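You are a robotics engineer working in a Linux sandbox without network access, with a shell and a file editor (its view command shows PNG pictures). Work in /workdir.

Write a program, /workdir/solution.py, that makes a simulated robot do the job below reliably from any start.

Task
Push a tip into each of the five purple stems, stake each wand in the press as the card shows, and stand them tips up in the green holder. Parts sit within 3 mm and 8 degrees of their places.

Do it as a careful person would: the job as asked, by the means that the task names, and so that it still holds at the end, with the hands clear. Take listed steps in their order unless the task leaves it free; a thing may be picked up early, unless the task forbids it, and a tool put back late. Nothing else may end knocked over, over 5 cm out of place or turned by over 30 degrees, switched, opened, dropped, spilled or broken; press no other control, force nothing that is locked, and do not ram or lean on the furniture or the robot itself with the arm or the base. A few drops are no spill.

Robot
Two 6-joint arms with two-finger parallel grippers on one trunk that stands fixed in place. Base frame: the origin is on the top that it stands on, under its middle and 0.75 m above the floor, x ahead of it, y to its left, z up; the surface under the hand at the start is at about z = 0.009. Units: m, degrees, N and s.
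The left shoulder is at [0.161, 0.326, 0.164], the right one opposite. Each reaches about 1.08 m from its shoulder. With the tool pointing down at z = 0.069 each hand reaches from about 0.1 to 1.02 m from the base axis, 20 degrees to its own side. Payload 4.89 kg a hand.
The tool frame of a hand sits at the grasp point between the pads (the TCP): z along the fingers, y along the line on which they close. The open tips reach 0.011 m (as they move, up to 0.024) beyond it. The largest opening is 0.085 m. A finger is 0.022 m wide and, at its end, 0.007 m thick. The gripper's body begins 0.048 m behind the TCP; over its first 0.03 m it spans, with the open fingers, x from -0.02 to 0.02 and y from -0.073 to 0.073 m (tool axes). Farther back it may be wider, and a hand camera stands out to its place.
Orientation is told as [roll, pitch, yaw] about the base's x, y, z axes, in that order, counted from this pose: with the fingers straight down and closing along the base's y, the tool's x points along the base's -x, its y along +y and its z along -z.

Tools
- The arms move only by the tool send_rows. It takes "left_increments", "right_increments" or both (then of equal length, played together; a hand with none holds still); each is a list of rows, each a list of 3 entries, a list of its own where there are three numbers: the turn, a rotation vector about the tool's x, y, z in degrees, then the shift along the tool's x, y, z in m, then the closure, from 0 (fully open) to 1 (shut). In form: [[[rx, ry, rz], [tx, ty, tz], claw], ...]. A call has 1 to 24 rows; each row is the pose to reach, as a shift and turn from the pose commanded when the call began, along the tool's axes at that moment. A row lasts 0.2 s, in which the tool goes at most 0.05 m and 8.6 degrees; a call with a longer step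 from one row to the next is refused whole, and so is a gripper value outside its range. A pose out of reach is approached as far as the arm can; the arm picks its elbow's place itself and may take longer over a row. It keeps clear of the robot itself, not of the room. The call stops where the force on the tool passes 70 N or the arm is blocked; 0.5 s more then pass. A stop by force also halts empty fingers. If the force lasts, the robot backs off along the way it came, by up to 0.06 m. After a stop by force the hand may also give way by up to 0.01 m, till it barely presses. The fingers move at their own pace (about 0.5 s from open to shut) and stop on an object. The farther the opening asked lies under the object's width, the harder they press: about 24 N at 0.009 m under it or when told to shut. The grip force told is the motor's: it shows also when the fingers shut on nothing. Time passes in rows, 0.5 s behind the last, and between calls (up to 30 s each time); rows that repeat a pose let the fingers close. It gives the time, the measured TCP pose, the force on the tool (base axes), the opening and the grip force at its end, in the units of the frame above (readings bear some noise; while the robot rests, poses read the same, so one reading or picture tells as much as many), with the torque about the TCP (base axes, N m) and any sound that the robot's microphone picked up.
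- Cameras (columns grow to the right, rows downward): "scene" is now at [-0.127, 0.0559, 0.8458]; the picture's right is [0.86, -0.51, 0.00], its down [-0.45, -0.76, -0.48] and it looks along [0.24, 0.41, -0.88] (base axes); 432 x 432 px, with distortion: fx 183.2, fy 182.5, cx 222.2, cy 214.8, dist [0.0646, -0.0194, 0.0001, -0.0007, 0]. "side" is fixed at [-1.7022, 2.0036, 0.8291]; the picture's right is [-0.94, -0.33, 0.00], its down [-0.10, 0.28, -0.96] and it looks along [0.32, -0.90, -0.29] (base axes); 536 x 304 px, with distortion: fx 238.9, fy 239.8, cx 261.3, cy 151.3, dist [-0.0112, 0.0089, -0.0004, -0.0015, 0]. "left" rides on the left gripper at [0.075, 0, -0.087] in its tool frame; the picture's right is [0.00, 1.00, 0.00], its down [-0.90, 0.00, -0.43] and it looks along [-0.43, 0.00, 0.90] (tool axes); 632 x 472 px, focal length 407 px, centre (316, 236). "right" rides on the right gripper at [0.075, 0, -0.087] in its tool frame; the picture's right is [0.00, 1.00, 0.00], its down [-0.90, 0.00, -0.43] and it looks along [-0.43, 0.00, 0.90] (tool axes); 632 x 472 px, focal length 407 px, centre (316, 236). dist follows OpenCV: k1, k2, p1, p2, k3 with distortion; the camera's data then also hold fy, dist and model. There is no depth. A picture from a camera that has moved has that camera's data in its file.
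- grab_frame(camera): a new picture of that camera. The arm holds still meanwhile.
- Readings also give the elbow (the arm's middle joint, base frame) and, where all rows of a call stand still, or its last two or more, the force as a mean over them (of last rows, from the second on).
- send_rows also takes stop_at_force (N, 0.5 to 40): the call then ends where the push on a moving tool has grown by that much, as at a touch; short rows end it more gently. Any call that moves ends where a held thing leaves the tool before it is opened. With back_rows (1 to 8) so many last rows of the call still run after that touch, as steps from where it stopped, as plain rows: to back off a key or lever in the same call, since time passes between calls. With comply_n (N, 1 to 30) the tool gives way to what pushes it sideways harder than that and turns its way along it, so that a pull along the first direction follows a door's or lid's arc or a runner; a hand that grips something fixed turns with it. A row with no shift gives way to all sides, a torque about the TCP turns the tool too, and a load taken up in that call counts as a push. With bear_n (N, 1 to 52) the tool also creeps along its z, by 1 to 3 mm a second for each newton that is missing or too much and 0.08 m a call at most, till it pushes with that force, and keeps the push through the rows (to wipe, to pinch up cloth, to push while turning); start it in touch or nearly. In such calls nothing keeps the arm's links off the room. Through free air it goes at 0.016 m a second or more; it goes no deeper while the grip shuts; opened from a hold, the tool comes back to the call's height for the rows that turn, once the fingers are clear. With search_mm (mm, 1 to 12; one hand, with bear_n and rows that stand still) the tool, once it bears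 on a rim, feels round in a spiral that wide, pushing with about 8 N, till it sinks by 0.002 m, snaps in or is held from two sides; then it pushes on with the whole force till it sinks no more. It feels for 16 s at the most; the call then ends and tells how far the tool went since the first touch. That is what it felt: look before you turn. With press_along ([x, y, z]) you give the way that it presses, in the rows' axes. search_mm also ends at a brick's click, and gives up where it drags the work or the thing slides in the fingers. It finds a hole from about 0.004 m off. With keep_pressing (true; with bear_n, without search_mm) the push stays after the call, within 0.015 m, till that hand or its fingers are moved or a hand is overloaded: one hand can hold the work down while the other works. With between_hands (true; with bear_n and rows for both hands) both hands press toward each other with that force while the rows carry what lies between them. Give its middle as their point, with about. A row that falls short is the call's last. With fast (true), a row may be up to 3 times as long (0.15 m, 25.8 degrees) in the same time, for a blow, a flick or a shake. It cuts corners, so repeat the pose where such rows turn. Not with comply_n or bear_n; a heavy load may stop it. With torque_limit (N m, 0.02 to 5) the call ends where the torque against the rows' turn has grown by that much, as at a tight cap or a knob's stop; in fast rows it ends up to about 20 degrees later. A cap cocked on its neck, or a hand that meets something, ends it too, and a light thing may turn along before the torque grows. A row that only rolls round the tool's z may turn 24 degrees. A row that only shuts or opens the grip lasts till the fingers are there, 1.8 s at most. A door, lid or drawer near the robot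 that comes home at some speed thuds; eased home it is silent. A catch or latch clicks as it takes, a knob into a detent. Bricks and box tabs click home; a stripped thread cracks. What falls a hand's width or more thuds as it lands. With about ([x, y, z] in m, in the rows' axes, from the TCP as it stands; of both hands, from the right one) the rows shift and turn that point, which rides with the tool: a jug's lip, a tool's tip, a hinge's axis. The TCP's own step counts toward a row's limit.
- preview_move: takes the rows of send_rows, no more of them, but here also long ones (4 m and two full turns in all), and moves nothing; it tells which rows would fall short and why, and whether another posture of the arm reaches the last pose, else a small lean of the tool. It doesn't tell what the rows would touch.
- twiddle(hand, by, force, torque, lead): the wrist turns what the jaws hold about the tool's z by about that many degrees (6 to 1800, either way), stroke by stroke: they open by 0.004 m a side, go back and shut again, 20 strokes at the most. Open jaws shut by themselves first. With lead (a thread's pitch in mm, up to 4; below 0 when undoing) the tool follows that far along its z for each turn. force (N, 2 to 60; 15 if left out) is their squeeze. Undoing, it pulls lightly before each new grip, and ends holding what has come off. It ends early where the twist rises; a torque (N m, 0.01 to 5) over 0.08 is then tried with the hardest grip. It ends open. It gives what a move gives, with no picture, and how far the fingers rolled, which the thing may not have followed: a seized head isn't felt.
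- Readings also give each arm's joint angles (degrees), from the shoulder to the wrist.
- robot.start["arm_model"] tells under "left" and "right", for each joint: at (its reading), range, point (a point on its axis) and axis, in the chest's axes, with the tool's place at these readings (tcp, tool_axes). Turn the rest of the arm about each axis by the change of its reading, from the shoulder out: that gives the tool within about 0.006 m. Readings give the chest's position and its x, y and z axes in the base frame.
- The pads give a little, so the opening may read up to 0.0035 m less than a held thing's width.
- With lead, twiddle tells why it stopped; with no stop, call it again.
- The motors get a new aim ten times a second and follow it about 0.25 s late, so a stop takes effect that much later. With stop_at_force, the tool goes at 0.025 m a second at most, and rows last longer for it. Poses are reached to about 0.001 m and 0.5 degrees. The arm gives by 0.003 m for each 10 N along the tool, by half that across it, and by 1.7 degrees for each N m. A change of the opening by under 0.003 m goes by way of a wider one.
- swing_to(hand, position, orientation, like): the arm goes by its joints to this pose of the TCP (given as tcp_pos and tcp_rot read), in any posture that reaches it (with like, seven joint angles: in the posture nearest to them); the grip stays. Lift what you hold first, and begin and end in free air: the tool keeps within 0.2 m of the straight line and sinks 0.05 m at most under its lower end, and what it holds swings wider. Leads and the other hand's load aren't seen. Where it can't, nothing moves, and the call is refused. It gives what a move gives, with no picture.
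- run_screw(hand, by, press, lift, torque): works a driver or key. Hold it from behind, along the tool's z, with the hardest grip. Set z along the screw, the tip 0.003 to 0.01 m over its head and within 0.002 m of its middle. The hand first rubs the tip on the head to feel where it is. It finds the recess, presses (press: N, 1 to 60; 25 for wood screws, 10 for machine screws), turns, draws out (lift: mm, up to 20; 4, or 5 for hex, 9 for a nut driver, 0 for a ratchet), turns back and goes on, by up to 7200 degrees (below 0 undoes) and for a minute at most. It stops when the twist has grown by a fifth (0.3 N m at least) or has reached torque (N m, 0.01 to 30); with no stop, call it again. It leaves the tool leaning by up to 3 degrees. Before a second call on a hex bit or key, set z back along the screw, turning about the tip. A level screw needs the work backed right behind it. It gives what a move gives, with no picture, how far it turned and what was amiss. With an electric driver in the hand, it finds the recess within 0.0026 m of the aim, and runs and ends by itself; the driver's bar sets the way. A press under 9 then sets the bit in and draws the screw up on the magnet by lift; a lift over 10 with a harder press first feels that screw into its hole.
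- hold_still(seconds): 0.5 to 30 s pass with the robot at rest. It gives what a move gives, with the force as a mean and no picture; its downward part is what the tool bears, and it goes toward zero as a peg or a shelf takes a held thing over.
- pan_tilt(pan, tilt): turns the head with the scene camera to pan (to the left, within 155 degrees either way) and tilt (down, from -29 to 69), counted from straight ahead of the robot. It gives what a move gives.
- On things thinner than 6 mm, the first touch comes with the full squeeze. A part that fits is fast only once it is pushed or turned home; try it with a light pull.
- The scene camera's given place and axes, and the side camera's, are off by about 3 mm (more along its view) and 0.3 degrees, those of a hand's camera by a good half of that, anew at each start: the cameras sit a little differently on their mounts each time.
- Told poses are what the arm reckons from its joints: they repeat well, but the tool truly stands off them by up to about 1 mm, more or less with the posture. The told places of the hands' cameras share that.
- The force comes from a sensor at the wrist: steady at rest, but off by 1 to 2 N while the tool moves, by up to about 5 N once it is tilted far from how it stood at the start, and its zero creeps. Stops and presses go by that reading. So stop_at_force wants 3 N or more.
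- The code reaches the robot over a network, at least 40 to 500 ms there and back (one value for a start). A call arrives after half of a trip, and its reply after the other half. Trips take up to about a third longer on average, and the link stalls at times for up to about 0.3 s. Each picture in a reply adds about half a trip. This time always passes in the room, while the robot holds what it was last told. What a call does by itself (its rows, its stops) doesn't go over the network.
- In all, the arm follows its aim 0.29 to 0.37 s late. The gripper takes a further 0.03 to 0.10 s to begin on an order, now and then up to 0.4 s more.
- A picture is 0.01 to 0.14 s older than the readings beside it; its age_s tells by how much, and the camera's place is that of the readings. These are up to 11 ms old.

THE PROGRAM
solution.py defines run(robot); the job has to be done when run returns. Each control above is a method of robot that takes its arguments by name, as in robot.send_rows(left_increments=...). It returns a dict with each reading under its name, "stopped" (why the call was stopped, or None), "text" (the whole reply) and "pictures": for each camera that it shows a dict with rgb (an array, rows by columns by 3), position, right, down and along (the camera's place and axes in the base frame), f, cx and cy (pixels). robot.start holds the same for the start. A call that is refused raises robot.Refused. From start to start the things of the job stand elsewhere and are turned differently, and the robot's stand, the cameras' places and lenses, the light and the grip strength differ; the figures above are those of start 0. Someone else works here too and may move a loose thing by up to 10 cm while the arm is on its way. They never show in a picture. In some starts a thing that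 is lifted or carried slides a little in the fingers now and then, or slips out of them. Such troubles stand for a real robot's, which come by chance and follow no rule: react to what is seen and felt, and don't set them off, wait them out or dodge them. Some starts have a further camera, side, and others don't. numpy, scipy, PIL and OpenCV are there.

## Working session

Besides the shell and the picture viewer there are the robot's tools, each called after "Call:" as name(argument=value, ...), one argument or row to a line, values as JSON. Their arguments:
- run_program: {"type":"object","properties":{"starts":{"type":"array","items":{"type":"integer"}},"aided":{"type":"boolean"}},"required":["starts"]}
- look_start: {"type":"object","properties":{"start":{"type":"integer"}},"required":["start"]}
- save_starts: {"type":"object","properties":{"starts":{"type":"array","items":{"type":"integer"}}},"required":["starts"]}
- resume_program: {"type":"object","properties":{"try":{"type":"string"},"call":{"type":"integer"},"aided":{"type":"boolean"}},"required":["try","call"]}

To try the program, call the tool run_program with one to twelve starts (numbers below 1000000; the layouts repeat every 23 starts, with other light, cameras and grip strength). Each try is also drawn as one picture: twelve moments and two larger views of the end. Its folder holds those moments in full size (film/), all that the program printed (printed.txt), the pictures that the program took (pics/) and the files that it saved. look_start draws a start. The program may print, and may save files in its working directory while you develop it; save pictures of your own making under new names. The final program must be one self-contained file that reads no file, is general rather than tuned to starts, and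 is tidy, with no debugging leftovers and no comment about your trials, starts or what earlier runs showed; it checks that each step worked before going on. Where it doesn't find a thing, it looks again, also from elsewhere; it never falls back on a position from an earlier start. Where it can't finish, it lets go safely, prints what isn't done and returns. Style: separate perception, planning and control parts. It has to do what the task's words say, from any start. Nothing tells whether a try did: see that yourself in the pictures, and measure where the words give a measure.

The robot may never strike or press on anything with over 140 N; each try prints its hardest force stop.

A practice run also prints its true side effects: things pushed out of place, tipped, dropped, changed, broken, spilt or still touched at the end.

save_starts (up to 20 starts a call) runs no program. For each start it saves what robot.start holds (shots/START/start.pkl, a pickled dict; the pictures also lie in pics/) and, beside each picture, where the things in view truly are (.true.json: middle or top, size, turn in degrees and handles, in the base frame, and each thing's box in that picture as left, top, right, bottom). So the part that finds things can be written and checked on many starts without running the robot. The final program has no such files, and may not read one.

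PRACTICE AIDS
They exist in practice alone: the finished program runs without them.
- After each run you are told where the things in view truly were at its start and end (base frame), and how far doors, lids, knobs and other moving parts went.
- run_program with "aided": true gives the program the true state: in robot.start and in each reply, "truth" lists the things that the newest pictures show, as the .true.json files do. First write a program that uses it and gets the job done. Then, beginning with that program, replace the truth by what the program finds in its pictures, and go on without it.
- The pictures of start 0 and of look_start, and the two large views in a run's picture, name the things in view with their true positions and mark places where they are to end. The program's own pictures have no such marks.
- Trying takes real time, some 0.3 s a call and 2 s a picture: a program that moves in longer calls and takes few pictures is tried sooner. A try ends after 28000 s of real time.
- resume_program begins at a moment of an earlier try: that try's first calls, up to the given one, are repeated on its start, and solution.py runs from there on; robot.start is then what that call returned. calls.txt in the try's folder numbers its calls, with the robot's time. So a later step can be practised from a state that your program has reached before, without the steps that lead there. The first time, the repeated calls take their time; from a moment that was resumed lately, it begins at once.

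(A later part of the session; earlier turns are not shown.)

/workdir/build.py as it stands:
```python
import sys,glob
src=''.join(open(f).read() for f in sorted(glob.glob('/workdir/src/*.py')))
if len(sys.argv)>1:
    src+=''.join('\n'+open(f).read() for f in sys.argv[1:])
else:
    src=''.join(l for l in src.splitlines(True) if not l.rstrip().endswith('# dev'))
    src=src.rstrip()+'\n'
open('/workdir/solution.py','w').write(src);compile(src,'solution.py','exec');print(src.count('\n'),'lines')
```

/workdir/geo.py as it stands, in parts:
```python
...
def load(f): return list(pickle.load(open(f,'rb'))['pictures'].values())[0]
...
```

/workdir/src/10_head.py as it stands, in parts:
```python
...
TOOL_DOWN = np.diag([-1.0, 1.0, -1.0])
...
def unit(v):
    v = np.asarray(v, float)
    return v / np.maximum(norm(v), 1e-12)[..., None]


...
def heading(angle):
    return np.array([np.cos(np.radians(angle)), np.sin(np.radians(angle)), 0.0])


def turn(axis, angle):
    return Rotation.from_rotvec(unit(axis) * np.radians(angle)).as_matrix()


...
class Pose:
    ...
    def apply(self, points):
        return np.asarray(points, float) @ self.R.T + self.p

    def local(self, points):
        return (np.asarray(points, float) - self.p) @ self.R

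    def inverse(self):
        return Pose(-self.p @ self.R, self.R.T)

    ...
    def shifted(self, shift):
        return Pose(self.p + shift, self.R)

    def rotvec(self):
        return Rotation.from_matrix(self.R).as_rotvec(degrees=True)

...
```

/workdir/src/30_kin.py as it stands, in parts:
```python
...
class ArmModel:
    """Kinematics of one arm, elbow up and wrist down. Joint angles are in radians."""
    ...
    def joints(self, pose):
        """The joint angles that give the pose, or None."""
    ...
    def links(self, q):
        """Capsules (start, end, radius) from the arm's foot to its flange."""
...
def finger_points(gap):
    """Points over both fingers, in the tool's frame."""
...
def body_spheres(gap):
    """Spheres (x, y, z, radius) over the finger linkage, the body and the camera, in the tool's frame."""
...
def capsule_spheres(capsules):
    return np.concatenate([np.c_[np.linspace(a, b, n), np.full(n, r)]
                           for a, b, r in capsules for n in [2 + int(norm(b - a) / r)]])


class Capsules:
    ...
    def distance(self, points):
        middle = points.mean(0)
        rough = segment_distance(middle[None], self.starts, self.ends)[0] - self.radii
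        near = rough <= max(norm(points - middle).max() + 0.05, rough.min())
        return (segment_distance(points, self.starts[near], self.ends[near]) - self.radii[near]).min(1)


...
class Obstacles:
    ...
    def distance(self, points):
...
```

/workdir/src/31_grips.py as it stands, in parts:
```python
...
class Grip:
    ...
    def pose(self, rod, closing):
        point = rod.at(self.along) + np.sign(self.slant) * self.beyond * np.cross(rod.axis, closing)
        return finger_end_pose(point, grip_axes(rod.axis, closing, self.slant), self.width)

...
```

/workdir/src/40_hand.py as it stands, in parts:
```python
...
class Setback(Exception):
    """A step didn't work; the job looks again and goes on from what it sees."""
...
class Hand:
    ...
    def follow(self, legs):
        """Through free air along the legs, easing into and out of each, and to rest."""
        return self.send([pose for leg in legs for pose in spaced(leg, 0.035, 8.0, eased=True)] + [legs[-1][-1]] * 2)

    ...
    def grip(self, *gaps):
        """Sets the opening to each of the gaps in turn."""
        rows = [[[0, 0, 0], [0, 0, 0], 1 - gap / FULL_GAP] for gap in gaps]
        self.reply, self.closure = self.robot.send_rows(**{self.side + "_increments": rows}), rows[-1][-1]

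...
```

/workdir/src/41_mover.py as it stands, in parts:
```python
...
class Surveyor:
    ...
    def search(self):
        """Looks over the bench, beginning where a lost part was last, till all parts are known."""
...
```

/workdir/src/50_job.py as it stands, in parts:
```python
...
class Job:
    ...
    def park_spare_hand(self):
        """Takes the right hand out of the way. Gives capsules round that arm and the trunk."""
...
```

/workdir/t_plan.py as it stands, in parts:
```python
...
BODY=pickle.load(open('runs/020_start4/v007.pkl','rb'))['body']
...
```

```bash
cd /workdir && cat > a.py <<'E'
import cv2,numpy as np,glob
ims=[]
for r,ks in (('037_start7',(9,10,14,18)),('037_start10',(17,18)),('037_start3',(10,)),('037_start12',(20,))):
    fs=sorted(glob.glob('runs/%s/pics/*left.png'%r))
    for k in ks:
        im=cv2.imread(fs[k])[190:380,256:376]
        ims.append(cv2.resize(im,None,fx=2.5,fy=2.5,interpolation=cv2.INTER_CUBIC))
cv2.imwrite('v/a.png',np.vstack([np.hstack(ims[:4]),np.hstack(ims[4:])]))
E
python3 a.py
```

```text
(no output)
```

View /workdir/v/a.png

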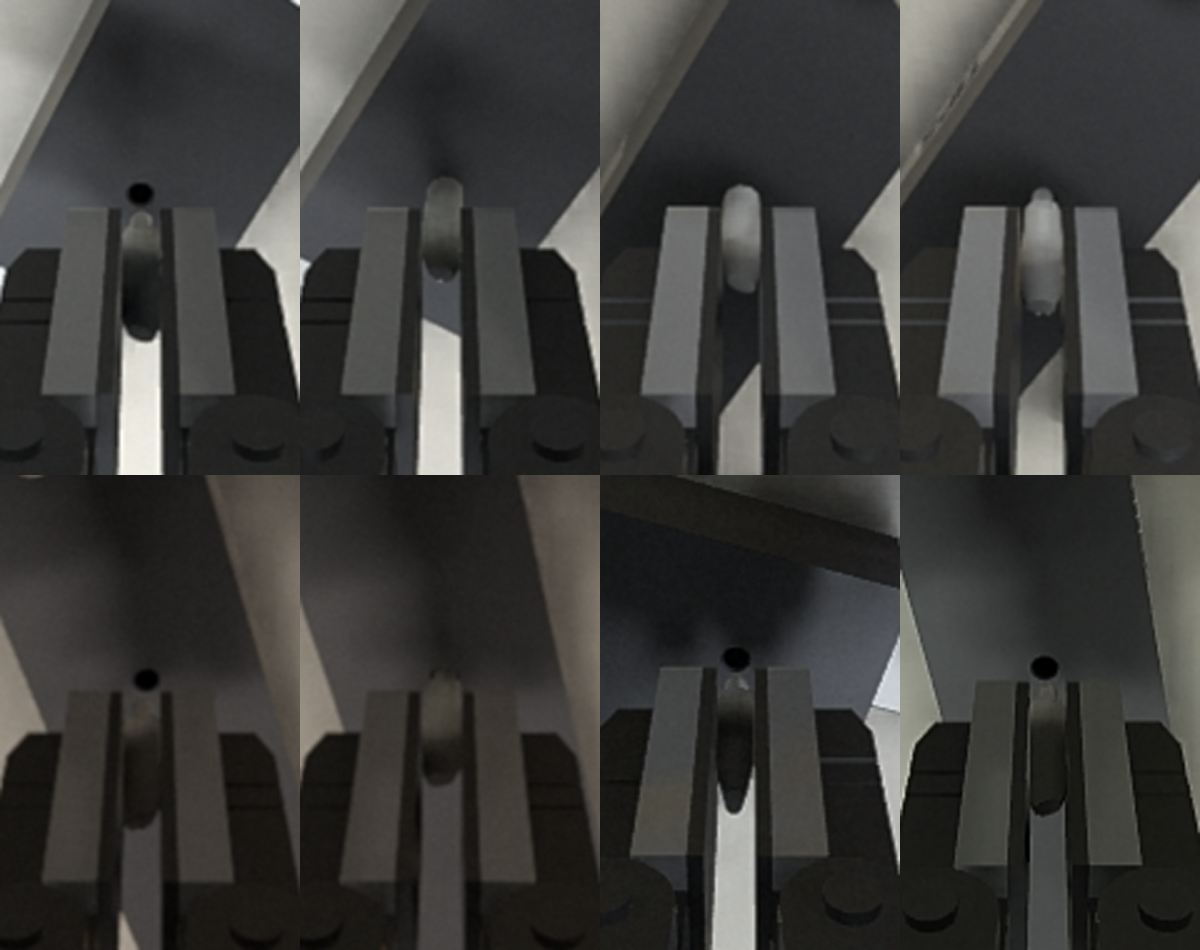

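```bash
cd /workdir && for r in runs/020_* runs/028_*; do echo $r; grep -E '^ *[0-9.]+ +(push|home)' $r/log.txt | sed -e 's/  */ /g' -e 's/heard: //' | cut -d' ' -f3- | paste - - | cut -c1-140; done 2>/dev/null | head -60; grep -c SLIDE runs/0[12]*/log.txt | grep -v ':0'
```

```text
runs/020_start1
push False [ 0.22 -0.2 2.6 ] [-0.1 -0.1 2.5] 	home False [ 0.07 0.44 -1.2 ] [-0.1 -0.6 9.6] snap
push False [0.62 0.29 3.2 ] [ 0.1 -0.2 2.1] 	home False [ 0.38 0.95 -1.1 ] [-0.3 -0.6 11. ] snap
push False [-0.18 0.26 3.1 ] [-0.1 -0.2 2. ] 	home False [-0.4 1.13 -1.3 ] [-0.1 -0.3 11. ] snap
runs/020_start10
push False [0.49 0.23 3.2 ] [0. 0.3 1.7] 	home False [ 0.04 0.42 -1.4 ] [-0.2 -0.3 10.4] snap
push False [-0.28 -0.13 3.3 ] [0.4 0.2 1.5] 	home False [-0.38 0.51 -1.1 ] [-0.2 0.1 10.2] snap
push False [0.18 0.19 2.9 ] [0. 0.4 1.9] 	home False [-0.01 0.86 -1.1 ] [0. 0. 9.7] snap
push False [0.42 0.1 2.9 ] [0. 0.4 2. ] 	home False [ 0.46 0.93 -1.2 ] [0.2 0. 9.3] snap
runs/020_start4
push False [0.24 0.06 3.4 ] [-0.5 0.7 1.8] 	home False [ 0.31 0.88 -1.4 ] [-0.6 0.3 11.1] snap
push False [ 0.27 -0.43 3.1 ] [-0.2 0.6 2.2] 	home False [ 0.31 0.83 -1.2 ] [ 0. -0.2 11.3] snap
push False [-0.4 -0.24 2.6 ] [ 0.5 -0.1 1.7] 	home True [ 0.2 0.16 -0.7 ] [-0.2 0.8 2.4] snap
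push False [ 0.28 -0.76 3.2 ] [ 0.3 -0.3 2. ] 	home False [ 0.31 0.2 -1.3 ] [ 0.1 -0.3 9.7] snap
push False [ 0.11 -0.08 3.4 ] [-0.7 0.2 1.2] 	home False [ 0.14 0.48 -1.1 ] [-0.3 -0.1 9.6] snap
runs/028_start2
push False [ 0.07 -0.22 3.34] [-0.2 -0.4 1.9] 	home False [ 0.3 -0.26 -3.46] [ 0.4 -0.7 5.8] snap
push False [ 0.08 -0.62 3.11] [ 0.5 -0.6 2. ] 	home True [ 0.44 -0.68 -0.69] [ 0.2 -0.3 2.3] snap
push False [-0.2 0.04 2.8 ] [ 0.2 -0.4 1.7] 	home False [-0.17 0.2 -4.2 ] [-0.1 -0.1 4.4] snap
push False [-0.1 -0.18 2.72] [-0.2 -0.5 1.8] 	home False [ 0.66 0.08 -1.38] [-0.2 -0.7 10.9] snap
runs/028_start3
push False [ 0.22 -0.15 2.7 ] [ 0. -0.5 2.8] 	home False [ 0.41 0.7 -1.4 ] [-0.9 -0.5 11. ] snap
push False [0.17 0.12 3.4 ] [-0.5 0.3 3. ] 	home False [ 0.15 0.29 -1.4 ] [ 0.1 -0.2 11.3] snap
push False [ 0.23 -0.16 2.8 ] [-0.1 -0.3 2.7] 	home False [ 0.23 0.81 -1.2 ] [-0.8 -0.1 11.3] snap
push False [ 0.42 -0.1 3.1 ] [-0.4 0.5 3.2] 	home False [ 0.12 0.47 -1.3 ] [ 0.1 -0.3 11.4] snap
runs/028_start5
push False [ 0.24 -0.25 2.71] [ 0.1 -0.5 2.5] 	home True [ 1.13 -0.16 -0.59] [-0.6 -0.4 2.4] snap
push False [ 0.49 -0.3 3.28] [-0.2 0. 1.8] 	home True [ 0.99 -0.3 -0.72] [-0.2 -1. 2.5] snap
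push False [0.43 0.29 3.3 ] [ 0.6 -0.3 1.6] 	home True [ 0.83 0.19 -1.2 ] [0.3 0.6 2.2] snap
push False [ 0.37 -0.25 3.1 ] [0.4 0. 0.7] 	home False [ 1.21 -0.09 -3.2 ] [ 0.1 -0.5 5.4] snap
runs/028_start7
push False [-0.13 0.45 3. ] [0.4 0. 1.3] 	home False [ 0.02 1.1 -2. ] [ 0.4 -0.7 7.7] snap
push False [ 0.23 -0.52 3. ] [ 0.7 -0.3 2. ] 	home False [ 0.22 0.67 -1. ] [ 0.8 -0.8 10.6] snap
push False [0.42 0.3 2.8 ] [ 0.6 -0.5 1.7] 	home True [ 0.22 0.5 -0.6 ] [ 0.6 -0.2 1.7] snap
push False [ 0.1 -0.12 3.1 ] [ 0.3 -0.4 1.6] 	home False [ 0.03 0.67 -1.4 ] [ 0.4 -0.7 10.4] snap
push False [-0.8 -0.27 3.6 ] [ 0.7 -0.2 1.6] 	home False [ 0.02 0.63 -1.2 ] [ 0.3 -0.9 10.6] snap
runs/028_start8
push False [-0.2 -0.16 3.5 ] [-0.2 -0.7 2.4] 	home False [ 0.1 0.74 -1.2 ] [-0.8 -1.1 11.6] snap
push False [0.43 0.28 3.1 ] [-0.3 -0.6 2.7] 	home False [ 0.1 0.95 -1.2 ] [-0.1 -0.7 11.2] snap
push False [-0.02 0.66 3.2 ] [-0.4 -0.7 1.7] 	home False [ 0.05 1.23 -1.2 ] [-0.2 -0.7 10.3] snap
push False [0.32 0.27 3.5 ] [-1. -0.2 1. ] 	home False [ 0.19 0.54 -1.2 ] [-1. -0.3 10.3] snap
runs/028_start9
push False [0.26 0.33 3.6 ] [-0.1 0.3 1.1] 	home False [-0.24 -0.07 -4. ] [ 0. -0.1 3.2] snap
False [ 0.04 -0.09 3.5 ] [-0.5 0.1 1.6] 	False [-0.96 -0.09 -4.3 ] [ 0. -0.5 2.4] snap
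False [ 0.02 -0.25 3. ] [-0.5 -0.6 1.7] 	False [ 0.38 0.68 -1.1 ] [-0.3 -0.3 9.4] snap
runs/013_start0/log.txt:1
runs/028_start3/log.txt:2
runs/028_start5/log.txt:2
```

```bash
cd /workdir && for r in 028_start9 028_start7; do echo $r; grep -B4 'left the tool' runs/$r/trace.txt | cut -c1-130; done; grep SLIDE runs/028_start[35]/log.txt; for r in runs/028_*; do echo $r $(awk '{for(i=1;i<=NF;i++) if($i ~ /^0\.00[45]/ && $3==0+$3 && $3==4) print $(i+1)}' $r/trace.txt | tr '\n' ' '); done
```

```text
028_start9
76 160.2 2 [154.2 698.5  90. ] [0.2, 0.1, 150.1] [0.1, -0.7, 0.2] 0.0208 0.1 
77 162.3 7 [154.4 698.5  60.7] [0.2, 0.1, 150.1] [-0.4, -0.4, 0.5] 0.0208 0.1 
78 164.3 4 [154.5 698.5  60.6] [0.2, 0.1, 150.1] [-0.6, -0.1, 0.6] 0.0055 20.2 
79 166.3 6 [154.5 698.2  90.5] [0.2, 0.1, 150.1] [-0.4, 0.3, 0.5] 0.0055 20.7 
80 168.8 18 [227.1 715.2 140.3] [0.3, -0.3, 137.4] [-1.9, -0.2, 0.2] 0.0 17.9 stopped in row 9 (left hand): the held thing left th
--
101 216.9 2 [138.5 616.2  58.7] [24.8, -13.8, -137.2] [0.2, -1.3, -0.2] 0.012 0.1 
102 219.0 7 [147.7 608.6  31.6] [24.8, -13.8, -137.2] [0.7, -1.1, 0.7] 0.012 0.1 
103 220.8 4 [147.7 608.6  31.6] [24.8, -13.8, -137.2] [0.6, -0.9, 0.4] 0.0047 19.0 
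104 222.8 6 [138.4 616.6  58.4] [24.8, -13.8, -137.2] [0.3, -0.5, -0.5] 0.0047 18.6 
105 224.8 20 [132.8 646.2  59.3] [19.5, -7.0, -160.2] [-0.3, -0.5, 0.5] 0.0 17.5 stopped in row 7 (left hand): the held thing left
--
127 269.5 11 [225.1 774.1  98. ] [0.2, -0.2, -134.6] [0.0, -0.7, 0.0] 0.018 0.1 
128 270.7 2 [225.  773.9  82.8] [0.2, -0.2, -134.6] [-0.5, 0.3, 0.5] 0.018 0.0 
129 272.9 7 [225.  774.2  52.3] [0.2, -0.2, -134.6] [-1.1, 0.0, 0.9] 0.018 0.0 
130 274.9 4 [225.  774.2  52.2] [0.2, -0.2, -134.6] [-0.7, 0.6, 0.2] 0.0055 20.3 
131 277.1 6 [224.9 775.   82.7] [0.1, 0.0, -134.6] [-0.3, 0.4, -0.5] 0.0 17.5 stopped in row 6 (left hand): the held thing left th
--
141 301.9 8 [225.3 771.4 101.4] [-0.2, -1.5, 120.0] [-0.4, -0.2, 0.4] 0.018 0.0 
142 303.1 2 [225.4 771.1  86. ] [-0.1, -1.5, 120.0] [-0.4, 0.3, 0.5] 0.018 0.0 
143 305.3 7 [225.5 771.4  55.9] [-0.2, -1.5, 120.0] [-0.1, 0.2, 0.4] 0.018 0.1 
144 307.3 4 [225.4 771.3  55.9] [-0.1, -1.6, 119.9] [0.0, -0.6, 0.9] 0.0055 19.8 
145 309.3 6 [224.9 771.7  79.8] [-0.1, -1.5, 120.0] [-0.7, 0.5, -0.2] 0.0 18.1 stopped in row 6 (left hand): the held thing left t
--
177 400.9 10 [225.4 774.8  97.7] [-0.2, 0.2, -119.9] [-0.2, -0.3, 0.5] 0.018 0.1 
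178 402.1 2 [225.1 775.2  82.9] [-0.2, 0.2, -119.9] [-0.5, -0.2, 0.5] 0.018 0.0 
179 404.3 7 [225.2 775.2  52.7] [-0.2, 0.2, -119.9] [-0.1, 0.2, 0.3] 0.018 0.0 
180 406.9 4 [226.4 774.4  52.6] [0.0, 0.1, -119.9] [2.3, -0.5, 0.6] 0.0053 20.1 
181 409.1 6 [225.5 775.   85.4] [-0.1, 0.4, -119.9] [-0.3, -0.4, 0.3] 0.0 17.7 stopped in row 6 (left hand): the held thing left t
--
213 498.8 10 [225.5 774.9  97.2] [0.0, -0.1, -120.0] [-0.2, -0.5, 0.5] 0.018 0.1 
214 500.0 2 [225.4 775.1  82.3] [0.0, -0.1, -120.1] [-0.3, -0.2, 0.1] 0.018 0.0 
215 502.2 7 [225.8 775.3  52.2] [0.0, -0.1, -120.0] [-0.5, -0.2, 0.1] 0.018 0.1 
216 504.2 4 [226.2 774.8  52.2] [0.0, -0.1, -120.0] [2.7, -1.1, 0.0] 0.0053 19.6 
217 506.3 6 [225.5 775.2  83.9] [-0.1, 0.0, -120.0] [-0.2, -0.5, -0.2] 0.0 17.7 stopped in row 6 (left hand): the held thing left 
--
263 630.8 9 [309.9 775.3  98.3] [0.1, 0.2, -134.9] [0.0, -0.5, 0.3] 0.018 0.1 
264 632.0 2 [309.8 775.   83.6] [0.1, 0.2, -134.9] [0.4, -0.4, 0.6] 0.018 0.1 
265 634.2 7 [309.7 774.9  53.4] [0.1, 0.2, -134.9] [0.2, 0.0, -0.3] 0.018 0.0 
266 636.2 4 [311.2 774.1  53.7] [0.3, 0.2, -134.8] [3.8, -2.3, 1.9] 0.0053 19.7 
267 638.3 6 [309.6 774.8  79. ] [0.1, 0.2, -134.9] [0.1, -0.5, -0.2] 0.0 18.0 stopped in row 6 (left hand): the held thing left th
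028_start7
111 233.1 9 [267.5 724.8  98.5] [0.0, 0.0, -135.0] [0.2, -0.6, 0.0] 0.0179 0.1 
112 234.2 2 [267.6 724.6  83.3] [0.0, 0.0, -135.0] [0.5, 0.0, 0.1] 0.0179 0.1 
113 236.4 7 [267.7 724.7  53.3] [0.0, 0.0, -135.0] [0.5, 0.0, 0.1] 0.0179 0.1 
114 238.4 4 [267.7 724.7  53.3] [0.0, 0.0, -135.0] [0.5, -0.2, 0.2] 0.0057 22.8 
115 240.8 6 [267.7 724.3  83.3] [0.0, 0.0, -135.0] [0.6, -0.2, -0.5] 0.0 20.5 stopped in row 6 (left hand): the held thing left th
--
316 644.9 7 [228.1 385.5  64.6] [0.1, -34.8, 179.3] [1.5, 0.7, 0.2] 0.0281 0.0 
317 646.7 4 [228.1 385.5  64.7] [0.1, -34.8, 179.3] [1.6, 0.8, 0.5] 0.0182 24.3 
318 648.6 6 [227.8 385.2  94.6] [0.1, -34.8, 179.3] [1.4, 0.6, -0.1] 0.0182 25.2 
319 654.6 24 [302.6 193.5 164.4] [45.8, 11.6, 23.5] [1.7, -1.1, 1.3] 0.0182 25.2 
320 659.1 21 [351.8  65.4  75.4] [-0.5, 55.2, -90.4] [1.6, -3.1, 1.7] 0.0 20.4 stopped in row 20 (left hand): the held thing left 
runs/028_start3/log.txt: 721.4   view 251  TRUE held off [-2.2 -0.1  0.4] tilt 12/0 SLIDE
runs/028_start3/log.txt: 723.8   view 253  TRUE held off [-2.2 -1.   0.4] tilt 12/0 SLIDE
runs/028_start5/log.txt: 488.5   view 202  TRUE held off [ 1.9 -1.3  1.9] tilt 8/0 SLIDE
runs/028_start5/log.txt: 493.1   view 205  TRUE held off [ 1.9 -0.6  1.9] tilt 8/0 SLIDE
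runs/028_start2 26.1 26.3 25.7 26.3 26.2 26.2 6.5 26.4 5.0 25.8
runs/028_start3 7.8 7.8 40.2 39.5 39.9 39.2 39.0 38.8 39.9 40.0
runs/028_start5 4.7 23.1 23.8 23.3 22.7 23.1 22.6 23.6 22.9 22.5 22.1 22.6
runs/028_start7 23.3 23.2 23.3 23.2 22.5 2.0 22.8 22.7 22.2 23.0 22.2
runs/028_start8 4.2 25.2 25.1 25.2 24.4 24.2 24.0 24.7
runs/028_start9 20.3 20.4 19.9 20.2 19.0 20.3 20.3 19.8 20.1 19.6 4.3 19.7 2.5 4.2 19.8
```

```bash
cd /workdir
cat > e1.py <<'E'
def experiment(self):
    import re
    start=self.robot.start;body=self.park_spare_hand();h=self.hand
    A=ArmModel(start["arm_model"]["left"], np.array(start["chest position"]))
    def line(a,b,n): return [A.pose(a+(b-a)*s) for s in np.linspace(0,1,n)]
    q0=np.radians([20,-5,105,100,90,0]);h.follow([line(A.joints(h.aim),q0,30)])
    g=np.random.default_rng(int(start['pictures']['scene']['position'][2]*1e6));out=[]
    gap=0.02;h.grip(gap);B=body_spheres(gap);F=finger_points(gap)[::7]
    def self_room(p):
        q=A.joints(p)
        if q is None: return None
        L=Capsules(A.links(q)[:5]);return min((L.distance(p.apply(B[:,:3]))-B[:,3]).min(),L.distance(p.apply(F)).min())
    while len(out)<160:
        R=turn(heading(g.uniform(0,360)),g.uniform(0,65))@turn(Z,g.uniform(0,360))@TOOL_DOWN
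        o=heading(g.uniform(-50,50));z=g.uniform(0.03,0.22)
        P=[Pose(A.base*(1,1,0)+r*o+z*Z,R) for r in np.arange(0.36,0.08,-0.005)];d=[]
        for p in P:
            x=self_room(p)
            if x is None or x<0: break
            d.append(x)
        if len(d)<14 or d[-1]>0.045 or d[-14]<0.045: continue
        P=P[len(d)-14:len(d)];P=line(q0,A.joints(P[0]),12)[1:-1]+P
        rows=[[s.rotvec().tolist(),s.p.tolist(),h.closure] for s in (h.aim.inverse()*p for p in P)]
        try: t=self.robot.preview_move(left_increments=rows)['text']
        except self.robot.Refused: continue
        out.append(([(p.p,p.R) for p in P],t))
    pickle.dump(out,open('self.pkl','wb'))
    raise Setback('end')
Job.prepare=experiment
E
python3 build.py dev.py e1.py
```

```text
1966 lines
```

Call:
run_program(
  starts=[5,2],
  aided=true,
)

```text
start 5: the program ran to its end; ended at 60 s after 164 calls; force stops 0; side effects: none; picture: runs/038_start5/film.png
truly, at the start (base frame, m): purple stem middle [0.443, 0.454, 0.027], turned 11.0 degrees; purple stem middle [0.225, 0.316, 0.027], turned 94.0 degrees; purple stem middle [0.484, 0.321, 0.027], turned -90.0 degrees; purple stem middle [0.331, 0.258, 0.027], turned -59.0 degrees; purple stem middle [0.444, 0.32, 0.027], turned 72.0 degrees; batch press trigger middle [0.213, 0.073, 0.035], slid to -0.0 (shut 0.0, open 0.003); batch press air lever middle [0.486, -0.13, 0.044], turned to 0.0 degrees (shut 90.0, open 0.0); staking card middle [0.594, 0.295, 0.12], turned -90.0 degrees; second light switch rocker middle [0.686, 0.337, 0.443], turned to 7.0 degrees (shut -7.0, open 7.0)
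truly, at the end (base frame, m): purple stem middle [0.443, 0.454, 0.027], turned 11.0 degrees; purple stem middle [0.225, 0.316, 0.027], turned 94.0 degrees; purple stem middle [0.484, 0.321, 0.027], turned -90.0 degrees; purple stem middle [0.331, 0.258, 0.027], turned -59.0 degrees; purple stem middle [0.444, 0.32, 0.027], turned 72.0 degrees; light switch rocker middle [0.686, 0.364, 0.443], turned to 7.0 degrees (shut -7.0, open 7.0); second light switch rocker middle [0.686, 0.337, 0.443], turned to 7.0 degrees (shut -7.0, open 7.0); staking card middle [0.594, 0.295, 0.12], turned -90.0 degrees
truly, parts that move: batch press trigger slides from 0 (shut) to 3 (open) mm: -0 at the start, -0 to -0 on the way, -0 at the end; batch press air lever turns from 90 (shut) to 0 (open) degrees: 0 at the start, 0 to 0 on the way, 0 at the end; second light switch rocker turns from -7 (shut) to 7 (open) degrees: 7 at the start, 7 to 7 on the way, 7 at the end; light switch rocker turns from -7 (shut) to 7 (open) degrees: 7 at the start, 7 to 7 on the way, 7 at the end
Stopping: end.
Not done: of five stems, 5 lack a tip, 5 aren't staked and 5 don't stand in the green holder.

start 2: the program ran to its end; ended at 42 s after 164 calls; force stops 0; side effects: none; picture: runs/038_start2/film.png
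truly, at the start (base frame, m): purple stem middle [0.33, 0.285, 0.027], turned -170.0 degrees; purple stem middle [0.314, 0.306, 0.009], turned -72.0 degrees; purple stem middle [0.267, 0.454, 0.027], turned 0.0 degrees; purple stem middle [0.154, 0.337, 0.009], turned 107.0 degrees; purple stem middle [0.36, 0.492, 0.009], turned 178.0 degrees; batch press air lever middle [0.486, -0.13, 0.044], turned to 0.0 degrees (shut 90.0, open 0.0); staking card middle [0.575, 0.294, 0.12], turned -90.0 degrees; second light switch rocker middle [0.686, 0.337, 0.443], turned to 7.0 degrees (shut -7.0, open 7.0); light switch rocker middle [0.686, 0.364, 0.443], turned to 7.0 degrees (shut -7.0, open 7.0); batch press trigger middle [0.213, 0.073, 0.035], slid to -0.0 (shut 0.0, open 0.003)
truly, at the end (base frame, m): purple stem middle [0.33, 0.285, 0.027], turned -170.0 degrees; purple stem middle [0.314, 0.306, 0.009], turned -72.0 degrees; purple stem middle [0.267, 0.454, 0.027], turned 0.0 degrees; purple stem middle [0.154, 0.337, 0.009], turned 107.0 degrees; purple stem middle [0.36, 0.492, 0.009], turned 178.0 degrees; light switch rocker middle [0.686, 0.364, 0.443], turned to 7.0 degrees (shut -7.0, open 7.0); second light switch rocker middle [0.686, 0.337, 0.443], turned to 7.0 degrees (shut -7.0, open 7.0); staking card middle [0.575, 0.294, 0.12], turned -90.0 degrees
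truly, parts that move: batch press air lever turns from 90 (shut) to 0 (open) degrees: 0 at the start, 0 to 0 on the way, 0 at the end; second light switch rocker turns from -7 (shut) to 7 (open) degrees: 7 at the start, 7 to 7 on the way, 7 at the end; light switch rocker turns from -7 (shut) to 7 (open) degrees: 7 at the start, 7 to 7 on the way, 7 at the end; batch press trigger slides from 0 (shut) to 3 (open) mm: -0 at the start, -0 to -0 on the way, -0 at the end
Stopping: end.
Not done: of five stems, 5 lack a tip, 5 aren't staked and 5 don't stand in the green holder.
```

```bash
cd /workdir; cat > a.py <<'E'
from t_plan import *
D=sum((pickle.load(open(f,'rb')) for f in glob.glob('runs/038_*/self.pkl')),[])
import collections
print(collections.Counter(re.sub(r'[-\d.]+','#',t)[:150] for _,t in D).most_common(6))
for _,t in D[:3]: print(t[:600])
E
python3 a.py
```

```text
[("left hand would fall short: row #, #, # (row #: the arm would meet the robot's body; short by # m and # degrees; no clear posture reaches the last pos", 82), ("left hand would fall short: row #, #, #, # (row #: the arm would meet the robot's body; short by # m and # degrees; no clear posture reaches the last ", 64), ("left hand would fall short: row #, # (row #: the arm would meet the robot's body; short by # m and # degrees; no clear posture reaches the last pose f", 54), ('every row is in reach', 33), ("left hand would fall short: row # (row #: the arm would meet the robot's body; short by # m and # degrees; no clear posture reaches the last pose from", 32), ("left hand would fall short: row #, #, #, #, # (row #: the arm would meet the robot's body; short by # m and # degrees; no clear posture reaches the la", 21)]
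left hand would fall short: row 20, 21, 22, 23, 24 (row 20: the arm would meet the robot's body; short by 0.006 m and 0.0 degrees; no clear posture reaches the last pose from here; it does with the tool turned by [2.0, 10.0, -11.0] degrees about the base axes)
left hand would fall short: row 18, 19, 20, 21, 22, 23, 24 (row 18: the arm would meet the robot's body; short by 0.006 m and 0.0 degrees; no clear posture reaches the last pose from here; it does with the tool turned by [-12.0, 9.0, 1.0] degrees about the base axes)
left hand would fall short: row 11, 21, 22, 23, 24 (row 11: the arm would meet the robot's body; short by 0.013 m and 190.0 degrees; no clear posture reaches the last pose from here; it does with the tool turned by [-6.0, 9.0, -10.0] degrees about the base axes)
```

```bash
cd /workdir && cat > a.py <<'E'
from t_plan import *
D=sum((pickle.load(open(f,'rb')) for f in glob.glob('runs/038_*/self.pkl')),[])
B=body_spheres(0.02);F=finger_points(0.02)
out=[]
for P,t in D:
    m=re.search(r'row ([\d, ]+) \(row (\d+): the arm would meet.*?short by ([\d.]+) m and ([\d.]+)',t)
    if not m: continue
    rows=[int(x) for x in m[1].split(',')]
    if rows!=list(range(rows[0],25)) or float(m[4])>1 or rows[0]<12: continue
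    k=rows[0]-1;p=Pose(*P[k]);o=unit(P[k-1][0]-P[k][0]);p=p.shifted(o*0.0025)
    q=A.joints(p);L=A.links(q)
    def d(S,l): return (Capsules([l]).distance(p.apply(S[:,:3]))-S[:,3]).min()*1000
    W=capsule_spheres(L[5:]);W[:,:3]=p.local(W[:,:3])
    parts={'fin':np.c_[F,np.zeros(len(F))],'link':B[:84],'body':B[84:-3],'cam':B[-3:],'wrist':W}
    T={(n,i):d(S,L[i]) for n,S in parts.items() for i in range(4 if n=='wrist' else 5)}
    key=min(T,key=T.get);out.append((key,T[key],p,T))
import collections
G=collections.defaultdict(list)
for k,v,_,_ in out:G[k].append(v)
for k in sorted(G): print(k,len(G[k]),np.percentile(G[k],[0,25,50,75,90,100]).round(0))
for k,v,p,T in sorted(out,key=lambda x:-x[1])[:14]: print(round(v),[(a,round(T[a])) for a in sorted(T,key=T.get)[:4]],round(p.p[2],2))
pickle.dump([(p.p,p.R) for _,_,p,_ in out],open('selfhits.pkl','wb'))
E
python3 a.py
```

```text
('body', 1) 8 [11. 13. 16. 18. 21. 22.]
('cam', 1) 48 [ 4. 10. 13. 16. 19. 56.]
('fin', 0) 19 [ 1. 12. 18. 21. 24. 27.]
('fin', 1) 77 [ 2. 13. 17. 21. 23. 33.]
('link', 1) 113 [ 3. 13. 18. 21. 24. 61.]
61 [(('link', 1), 61), (('link', 2), 73), (('fin', 1), 81), (('body', 1), 83)] 0.19
58 [(('link', 1), 58), (('link', 2), 71), (('body', 1), 80), (('fin', 1), 88)] 0.18
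56 [(('link', 1), 56), (('fin', 1), 57), (('link', 2), 68), (('fin', 2), 69)] 0.22
56 [(('cam', 1), 56), (('link', 1), 63), (('cam', 2), 70), (('link', 2), 75)] 0.17
51 [(('link', 1), 51), (('link', 2), 63), (('body', 1), 74), (('fin', 1), 76)] 0.17
42 [(('link', 1), 42), (('fin', 1), 49), (('link', 2), 55), (('fin', 2), 62)] 0.21
41 [(('link', 1), 41), (('link', 2), 54), (('fin', 1), 55), (('body', 1), 66)] 0.18
38 [(('link', 1), 38), (('link', 2), 53), (('cam', 1), 55), (('body', 1), 62)] 0.15
33 [(('fin', 1), 33), (('link', 1), 37), (('link', 2), 55), (('fin', 2), 62)] 0.21
31 [(('cam', 1), 31), (('cam', 2), 45), (('link', 1), 50), (('link', 2), 64)] 0.18
28 [(('fin', 1), 28), (('link', 1), 28), (('fin', 2), 41), (('link', 2), 41)] 0.19
27 [(('fin', 0), 27), (('link', 0), 55), (('body', 4), 79), (('link', 1), 86)] 0.04
26 [(('link', 1), 26), (('fin', 1), 26), (('link', 2), 38), (('fin', 2), 39)] 0.16
25 [(('fin', 0), 25), (('link', 1), 30), (('body', 1), 34), (('link', 2), 42)] 0.05
```

```bash
cd /workdir && cat >> a.py <<'E'
print()
for k,v,p,T in sorted(out,key=lambda x:-x[1])[:14]: print(round(v),np.degrees(A.joints(p)).round(0),[(a,round(T[a])) for a in T if a[0]=='wrist' and a[1] in (1,2)],A.links(A.joints(p))[3][0].round(2),A.links(A.joints(p))[3][1].round(2))
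Q=np.array([np.degrees(A.joints(p)) for _,v,p,_ in out if v<25]);print(np.sort(Q[:,1])[:20].round(0))
E
python3 a.py | tail -16
```

```text
61 [ 62. -57. 144.  94.  97. 135.] [(('wrist', 1), 136), (('wrist', 2), 122)] [0.03 0.03 0.39] [-0.11  0.1   0.39]
58 [  66.  -56.  146.   97.   79. -103.] [(('wrist', 1), 130), (('wrist', 2), 112)] [0.06 0.04 0.4 ] [-0.08  0.1   0.4 ]
56 [ 65. -57. 138.  83.  92.  77.] [(('wrist', 1), 155), (('wrist', 2), 155)] [0.05 0.03 0.4 ] [-0.09  0.1   0.4 ]
56 [ 62. -58. 150. 103.  74.  32.] [(('wrist', 1), 103), (('wrist', 2), 89)] [0.03 0.03 0.39] [-0.11  0.1   0.39]
51 [ 73. -55. 145.  95.  91. -78.] [(('wrist', 1), 128), (('wrist', 2), 115)] [0.1  0.04 0.4 ] [-0.04  0.08  0.4 ]
42 [ 62. -64. 141.  84.  93. 111.] [(('wrist', 1), 137), (('wrist', 2), 140)] [0.02 0.01 0.35] [-0.12  0.08  0.35]
41 [ 68. -55. 143.  87.  92.  77.] [(('wrist', 1), 131), (('wrist', 2), 130)] [0.07 0.04 0.41] [-0.07  0.1   0.41]
38 [ 75. -57. 149.  98.  92.  62.] [(('wrist', 1), 106), (('wrist', 2), 92)] [0.11 0.04 0.4 ] [-0.03  0.08  0.4 ]
33 [ 62. -59. 140.  78. 105. -29.] [(('wrist', 1), 136), (('wrist', 2), 148)] [0.02 0.03 0.38] [-0.11  0.1   0.38]
31 [ 63. -60. 146.  89.  77. -47.] [(('wrist', 1), 114), (('wrist', 2), 114)] [0.02 0.02 0.37] [-0.11  0.09  0.37]
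28 [ 58. -64. 142.  80.  88. -32.] [(('wrist', 1), 118), (('wrist', 2), 130)] [-0.02  0.02  0.35] [-0.14  0.1   0.35]
27 [ 18.  12. 141.  93. 115.  69.] [(('wrist', 1), 163), (('wrist', 2), 140)] [0.19 0.3  0.58] [0.14 0.45 0.58]
26 [ 50. -44. 141.  79.  92. -68.] [(('wrist', 1), 130), (('wrist', 2), 142)] [-0.02  0.1   0.47] [-0.13  0.19  0.47]
25 [  7. -11. 150.  93.  97. 148.] [(('wrist', 1), 90), (('wrist', 2), 90)] [-0.01  0.26  0.58] [-0.02  0.41  0.58]
[-71. -69. -69. -69. -69. -69. -68. -67. -67. -67. -66. -66. -66. -66. -66. -65. -65. -65. -64. -64.]
```

```bash
cd /workdir && cat >> a.py <<'E'
print('--')
for key in (('cam',2),('body',2),('link',2),('fin',2),('cam',4),('wrist',2),('wrist',1),('cam',3),('body',4)): print(key,np.sort([T[key] for *_,T in out])[:8].round(0))
def mast(p):
    S=capsule_spheres(A.links(A.joints(p))[2:]);return round((Capsules(BODY).distance(S[:,:3])-S[:,3]).min()*1000)
print([(round(v),mast(p)) for k,v,p,T in sorted(out,key=lambda x:-x[1])[:14]]); print(sorted(mast(p) for k,v,p,T in out if v<25)[:12])
R=Rotation.from_euler('xyz',(0,-30,-135),degrees=True).as_matrix()@TOOL_DOWN
for z in (0.14,0.153,0.17):
    p=Pose(np.array([0.232,0.324,z]),R);L=A.links(A.joints(p));W=capsule_spheres(L[5:]);W[:,:3]=p.local(W[:,:3]);parts['wrist']=W
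    T={(n,i):d(S,L[i]) for n,S in parts.items() for i in range(4 if n=='wrist' else 5)};print([(a,round(T[a])) for a in sorted(T,key=T.get)[:6]],mast(p))
E
python3 a.py | sed -n '/^--/,$p'; grep -B8 -A3 STOP runs/028_start5/log.txt | cut -c1-330 | head -30
```

```text
--
('cam', 2) [16. 20. 21. 21. 22. 22. 22. 22.]
('body', 2) [24. 28. 28. 31. 31. 32. 34. 34.]
('link', 2) [24. 25. 25. 25. 26. 26. 26. 27.]
('fin', 2) [27. 28. 28. 28. 28. 29. 29. 29.]
('cam', 4) [40. 44. 44. 46. 47. 51. 51. 58.]
('wrist', 2) [43. 44. 45. 46. 47. 50. 51. 52.]
('wrist', 1) [51. 53. 53. 54. 55. 56. 57. 59.]
('cam', 3) [264. 277. 282. 284. 288. 291. 293. 294.]
('body', 4) [55. 57. 57. 60. 61. 61. 62. 63.]
[(61, -46), (58, -38), (56, -43), (56, -49), (51, -35), (42, -68), (41, -33), (38, -38), (33, -51), (31, -58), (28, -81), (27, 196), (26, -11), (25, 145)]
[-108, -98, -92, -85, -82, -82, -79, -78, -77, -75, -72, -68]
[(('fin', 1), 27), (('link', 1), 29), (('fin', 2), 40), (('link', 2), 41), (('body', 1), 52), (('body', 2), 64)] 42
[(('fin', 1), 22), (('link', 1), 30), (('fin', 2), 35), (('link', 2), 42), (('body', 1), 56), (('body', 2), 68)] 40
[(('fin', 1), 18), (('fin', 2), 31), (('link', 1), 34), (('link', 2), 46), (('body', 1), 63), (('body', 2), 75)] 37
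 203.1    line [-0.47  0.24  0.17]
 206.0    down False [ 0.67  0.06 -0.08] [ 0.1 -1.7 -1.1]
 209.5   view 67 
 209.5    refit [0.91 0.03 0.  ] [1. 1. 1.] 39
 209.5 pick [0.225 0.316 0.   ] [0. 0. 1.] Grip(slant=-30, along=0.036, beyond=np.float64(0.0009999999999999998), width=0.0055, opening=0.021, cost=0.6, rolls=(0, -12, 12)) -> [0.31  0.355 0.013] 1.36
 221.8   view 70 
 221.8    refit [-0.26  0.6   0.  ] [0.92 1.   1.  ] 90
 227.8    gap 0.0056 [-0.07 -0.12  0.07] 23.1
 231.7 STOP None [ 0.7 -0.6 -1.2] [-0.08338102 -0.04039312  0.06143222] ["left hand out of reach, approached as far as the arm can: row 4 (row 4: the arm would meet the robot's body; short by 0.031 m and 0.0 degrees)"]
 231.7 PRINT Setback: the arm was blocked.
 232.8 STOP None [ 0.2 -0.8 -1.1] [ 0.0001  0.0001 -0.0299] ["left hand out of reach, approached as far as the arm can: row 1 (row 1: the arm would meet the robot's body; short by 0.01 m and 0.0 degrees)"]
 232.8 pick [0.225 0.317 0.   ] [0. 0. 1.] Grip(slant=-30, along=0.036, beyond=np.float64(0.0009999999999999998), width=0.0055, opening=0.021, cost=0.6, rolls=(0, -12, 12)) -> [0.31  0.355 0.013] 1.24
 241.2   view 79 
 241.2    refit [-0.33 -0.12  0.  ] [0.92 1.   1.  ] 90
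 247.2    gap 0.0056 [ 0.26 -0.2   0.37] 23.8
 251.2 STOP None [ 0.5 -1.7 -1. ] [-0.08338102 -0.04049312  0.06153222] ["left hand out of reach, approached as far as the arm can: row 4 (row 4: the arm would meet the robot's body; short by 0.031 m and 0.0 degrees)"]
 251.2 PRINT Setback: the arm was blocked.
 252.2 STOP None [ 0.7 -1.6 -1. ] [ 0.00006791  0.00013204 -0.02999997] ["left hand out of reach, approached as far as the arm can: row 1 (row 1: the arm would meet the robot's body; short by 0.01 m and 0.0 degrees)"]
 252.2 pick [0.224 0.316 0.   ] [0. 0. 1.] Grip(slant=-30, along=0.036, beyond=np.float64(0.0009999999999999998), width=0.0055, opening=0.021, cost=0.6, rolls=(0, -12, 12)) -> [0.31  0.355 0.013] 1.25
 260.4   view 88 
 260.4    refit [-0.26  0.35  0.  ] [0.96 1.   1.  ] 90
 266.4    gap 0.0053 [ 0.12 -0.35 -0.03] 23.3
 270.1 STOP None [-0.2 -0.8 -1.8] [-0.08358102 -0.03999312  0.05833222] ["left hand out of reach, approached as far as the arm can: row 3 (row 3: the arm would meet the robot's body; short by 0.005 m and 0.0 degrees)"]
 270.1 PRINT Setback: the arm was blocked.
 271.1 STOP None [ 0.2 -0.9 -1.2] [ 0.00013621  0.00016446 -0.03009986] ["left hand out of reach, approached as far as the arm can: row 1 (row 1: the arm would meet the robot's body; short by 0.01 m and 0.0 degrees)"]
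 271.1 pick [0.224 0.317 0.   ] [0. 0. 1.] Grip(slant=-30, along=0.036, beyond=np.float64(0.0009999999999999998), width=0.0055, opening=0.021, cost=0.6, rolls=(0, -12, 12)) -> [0.31  0.355 0.013] 1.28
 279.4   view 97 
 279.4    refit [-0.33  0.67  0.  ] [0.89 1.   1.  ] 90
```

```bash
cd /workdir; cat > a.py <<'E'
from t_plan import *
H=[Pose(*p) for p in pickle.load(open('selfhits.pkl','rb'))]
def mast(p):
    S=capsule_spheres(A.links(A.joints(p))[2:]);return (Capsules(BODY).distance(S[:,:3])-S[:,3]).min()
H=[p for p in H if mast(p)>-0.02];print(len(H))
R=Rotation.from_euler('xyz',(0,-30,-135),degrees=True).as_matrix()@TOOL_DOWN
H.append(Pose(np.array([0.232,0.324,0.155]),R))
Ls=[A.links(A.joints(p)) for p in H]
for gap in (0.005,0.02,0.04,0.06,0.085):
    S=np.r_[body_spheres(gap),np.c_[finger_points(gap),np.zeros(len(finger_points(gap)))]]
    d=np.array([(Capsules(L[:3]).distance(p.apply(S[:,:3]))-S[:,3]).min()*1000 for p,L in zip(H,Ls)]);print(gap,np.percentile(d,[0,10,25,50,75,90,100]).round(0),d[-1].round())
from scipy.optimize import least_squares
def f(x):
    S=np.array([(0,0,z,x[1]) for z in np.linspace(x[0],-0.13,12)]+[(x[2],0,x[3],x[4])]+[(0,y,x[5],x[6]) for y in np.linspace(-x[7],x[7],7)])
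    return np.array([(Capsules([(L[0][0],L[0][1],x[8])]+L[1:3]).distance(p.apply(S[:,:3]))-S[:,3]).min()*1000 for p,L in zip(H,Ls)])
r=least_squares(f,[0,0.045,0.08,-0.095,0.04,-0.06,0.04,0.05,0.074],loss='soft_l1',x_scale=0.01,diff_step=None);print(r.x,np.percentile(r.fun,[0,10,25,50,75,90,100]).round(1),r.fun[-1])
E
python3 a.py
```

```text
214
0.005 [ 4.  9. 13. 19. 22. 26. 31.] 25.0
0.02 [ 1.  7. 12. 16. 20. 22. 27.] 21.0
0.04 [-5.  4.  9. 13. 17. 20. 25.] 18.0
0.06 [-10.   1.   6.  11.  15.  19.  28.] 16.0
0.085 [-17.  -5.   0.   8.  14.  22.  37.] 15.0
[ 0.007   0.0404  0.073  -0.1061  0.0469 -0.0653  0.0486  0.0368  0.0761] [-16.9  -8.9  -4.7   0.2   2.6   5.8  11.7] 2.588610767443454
```

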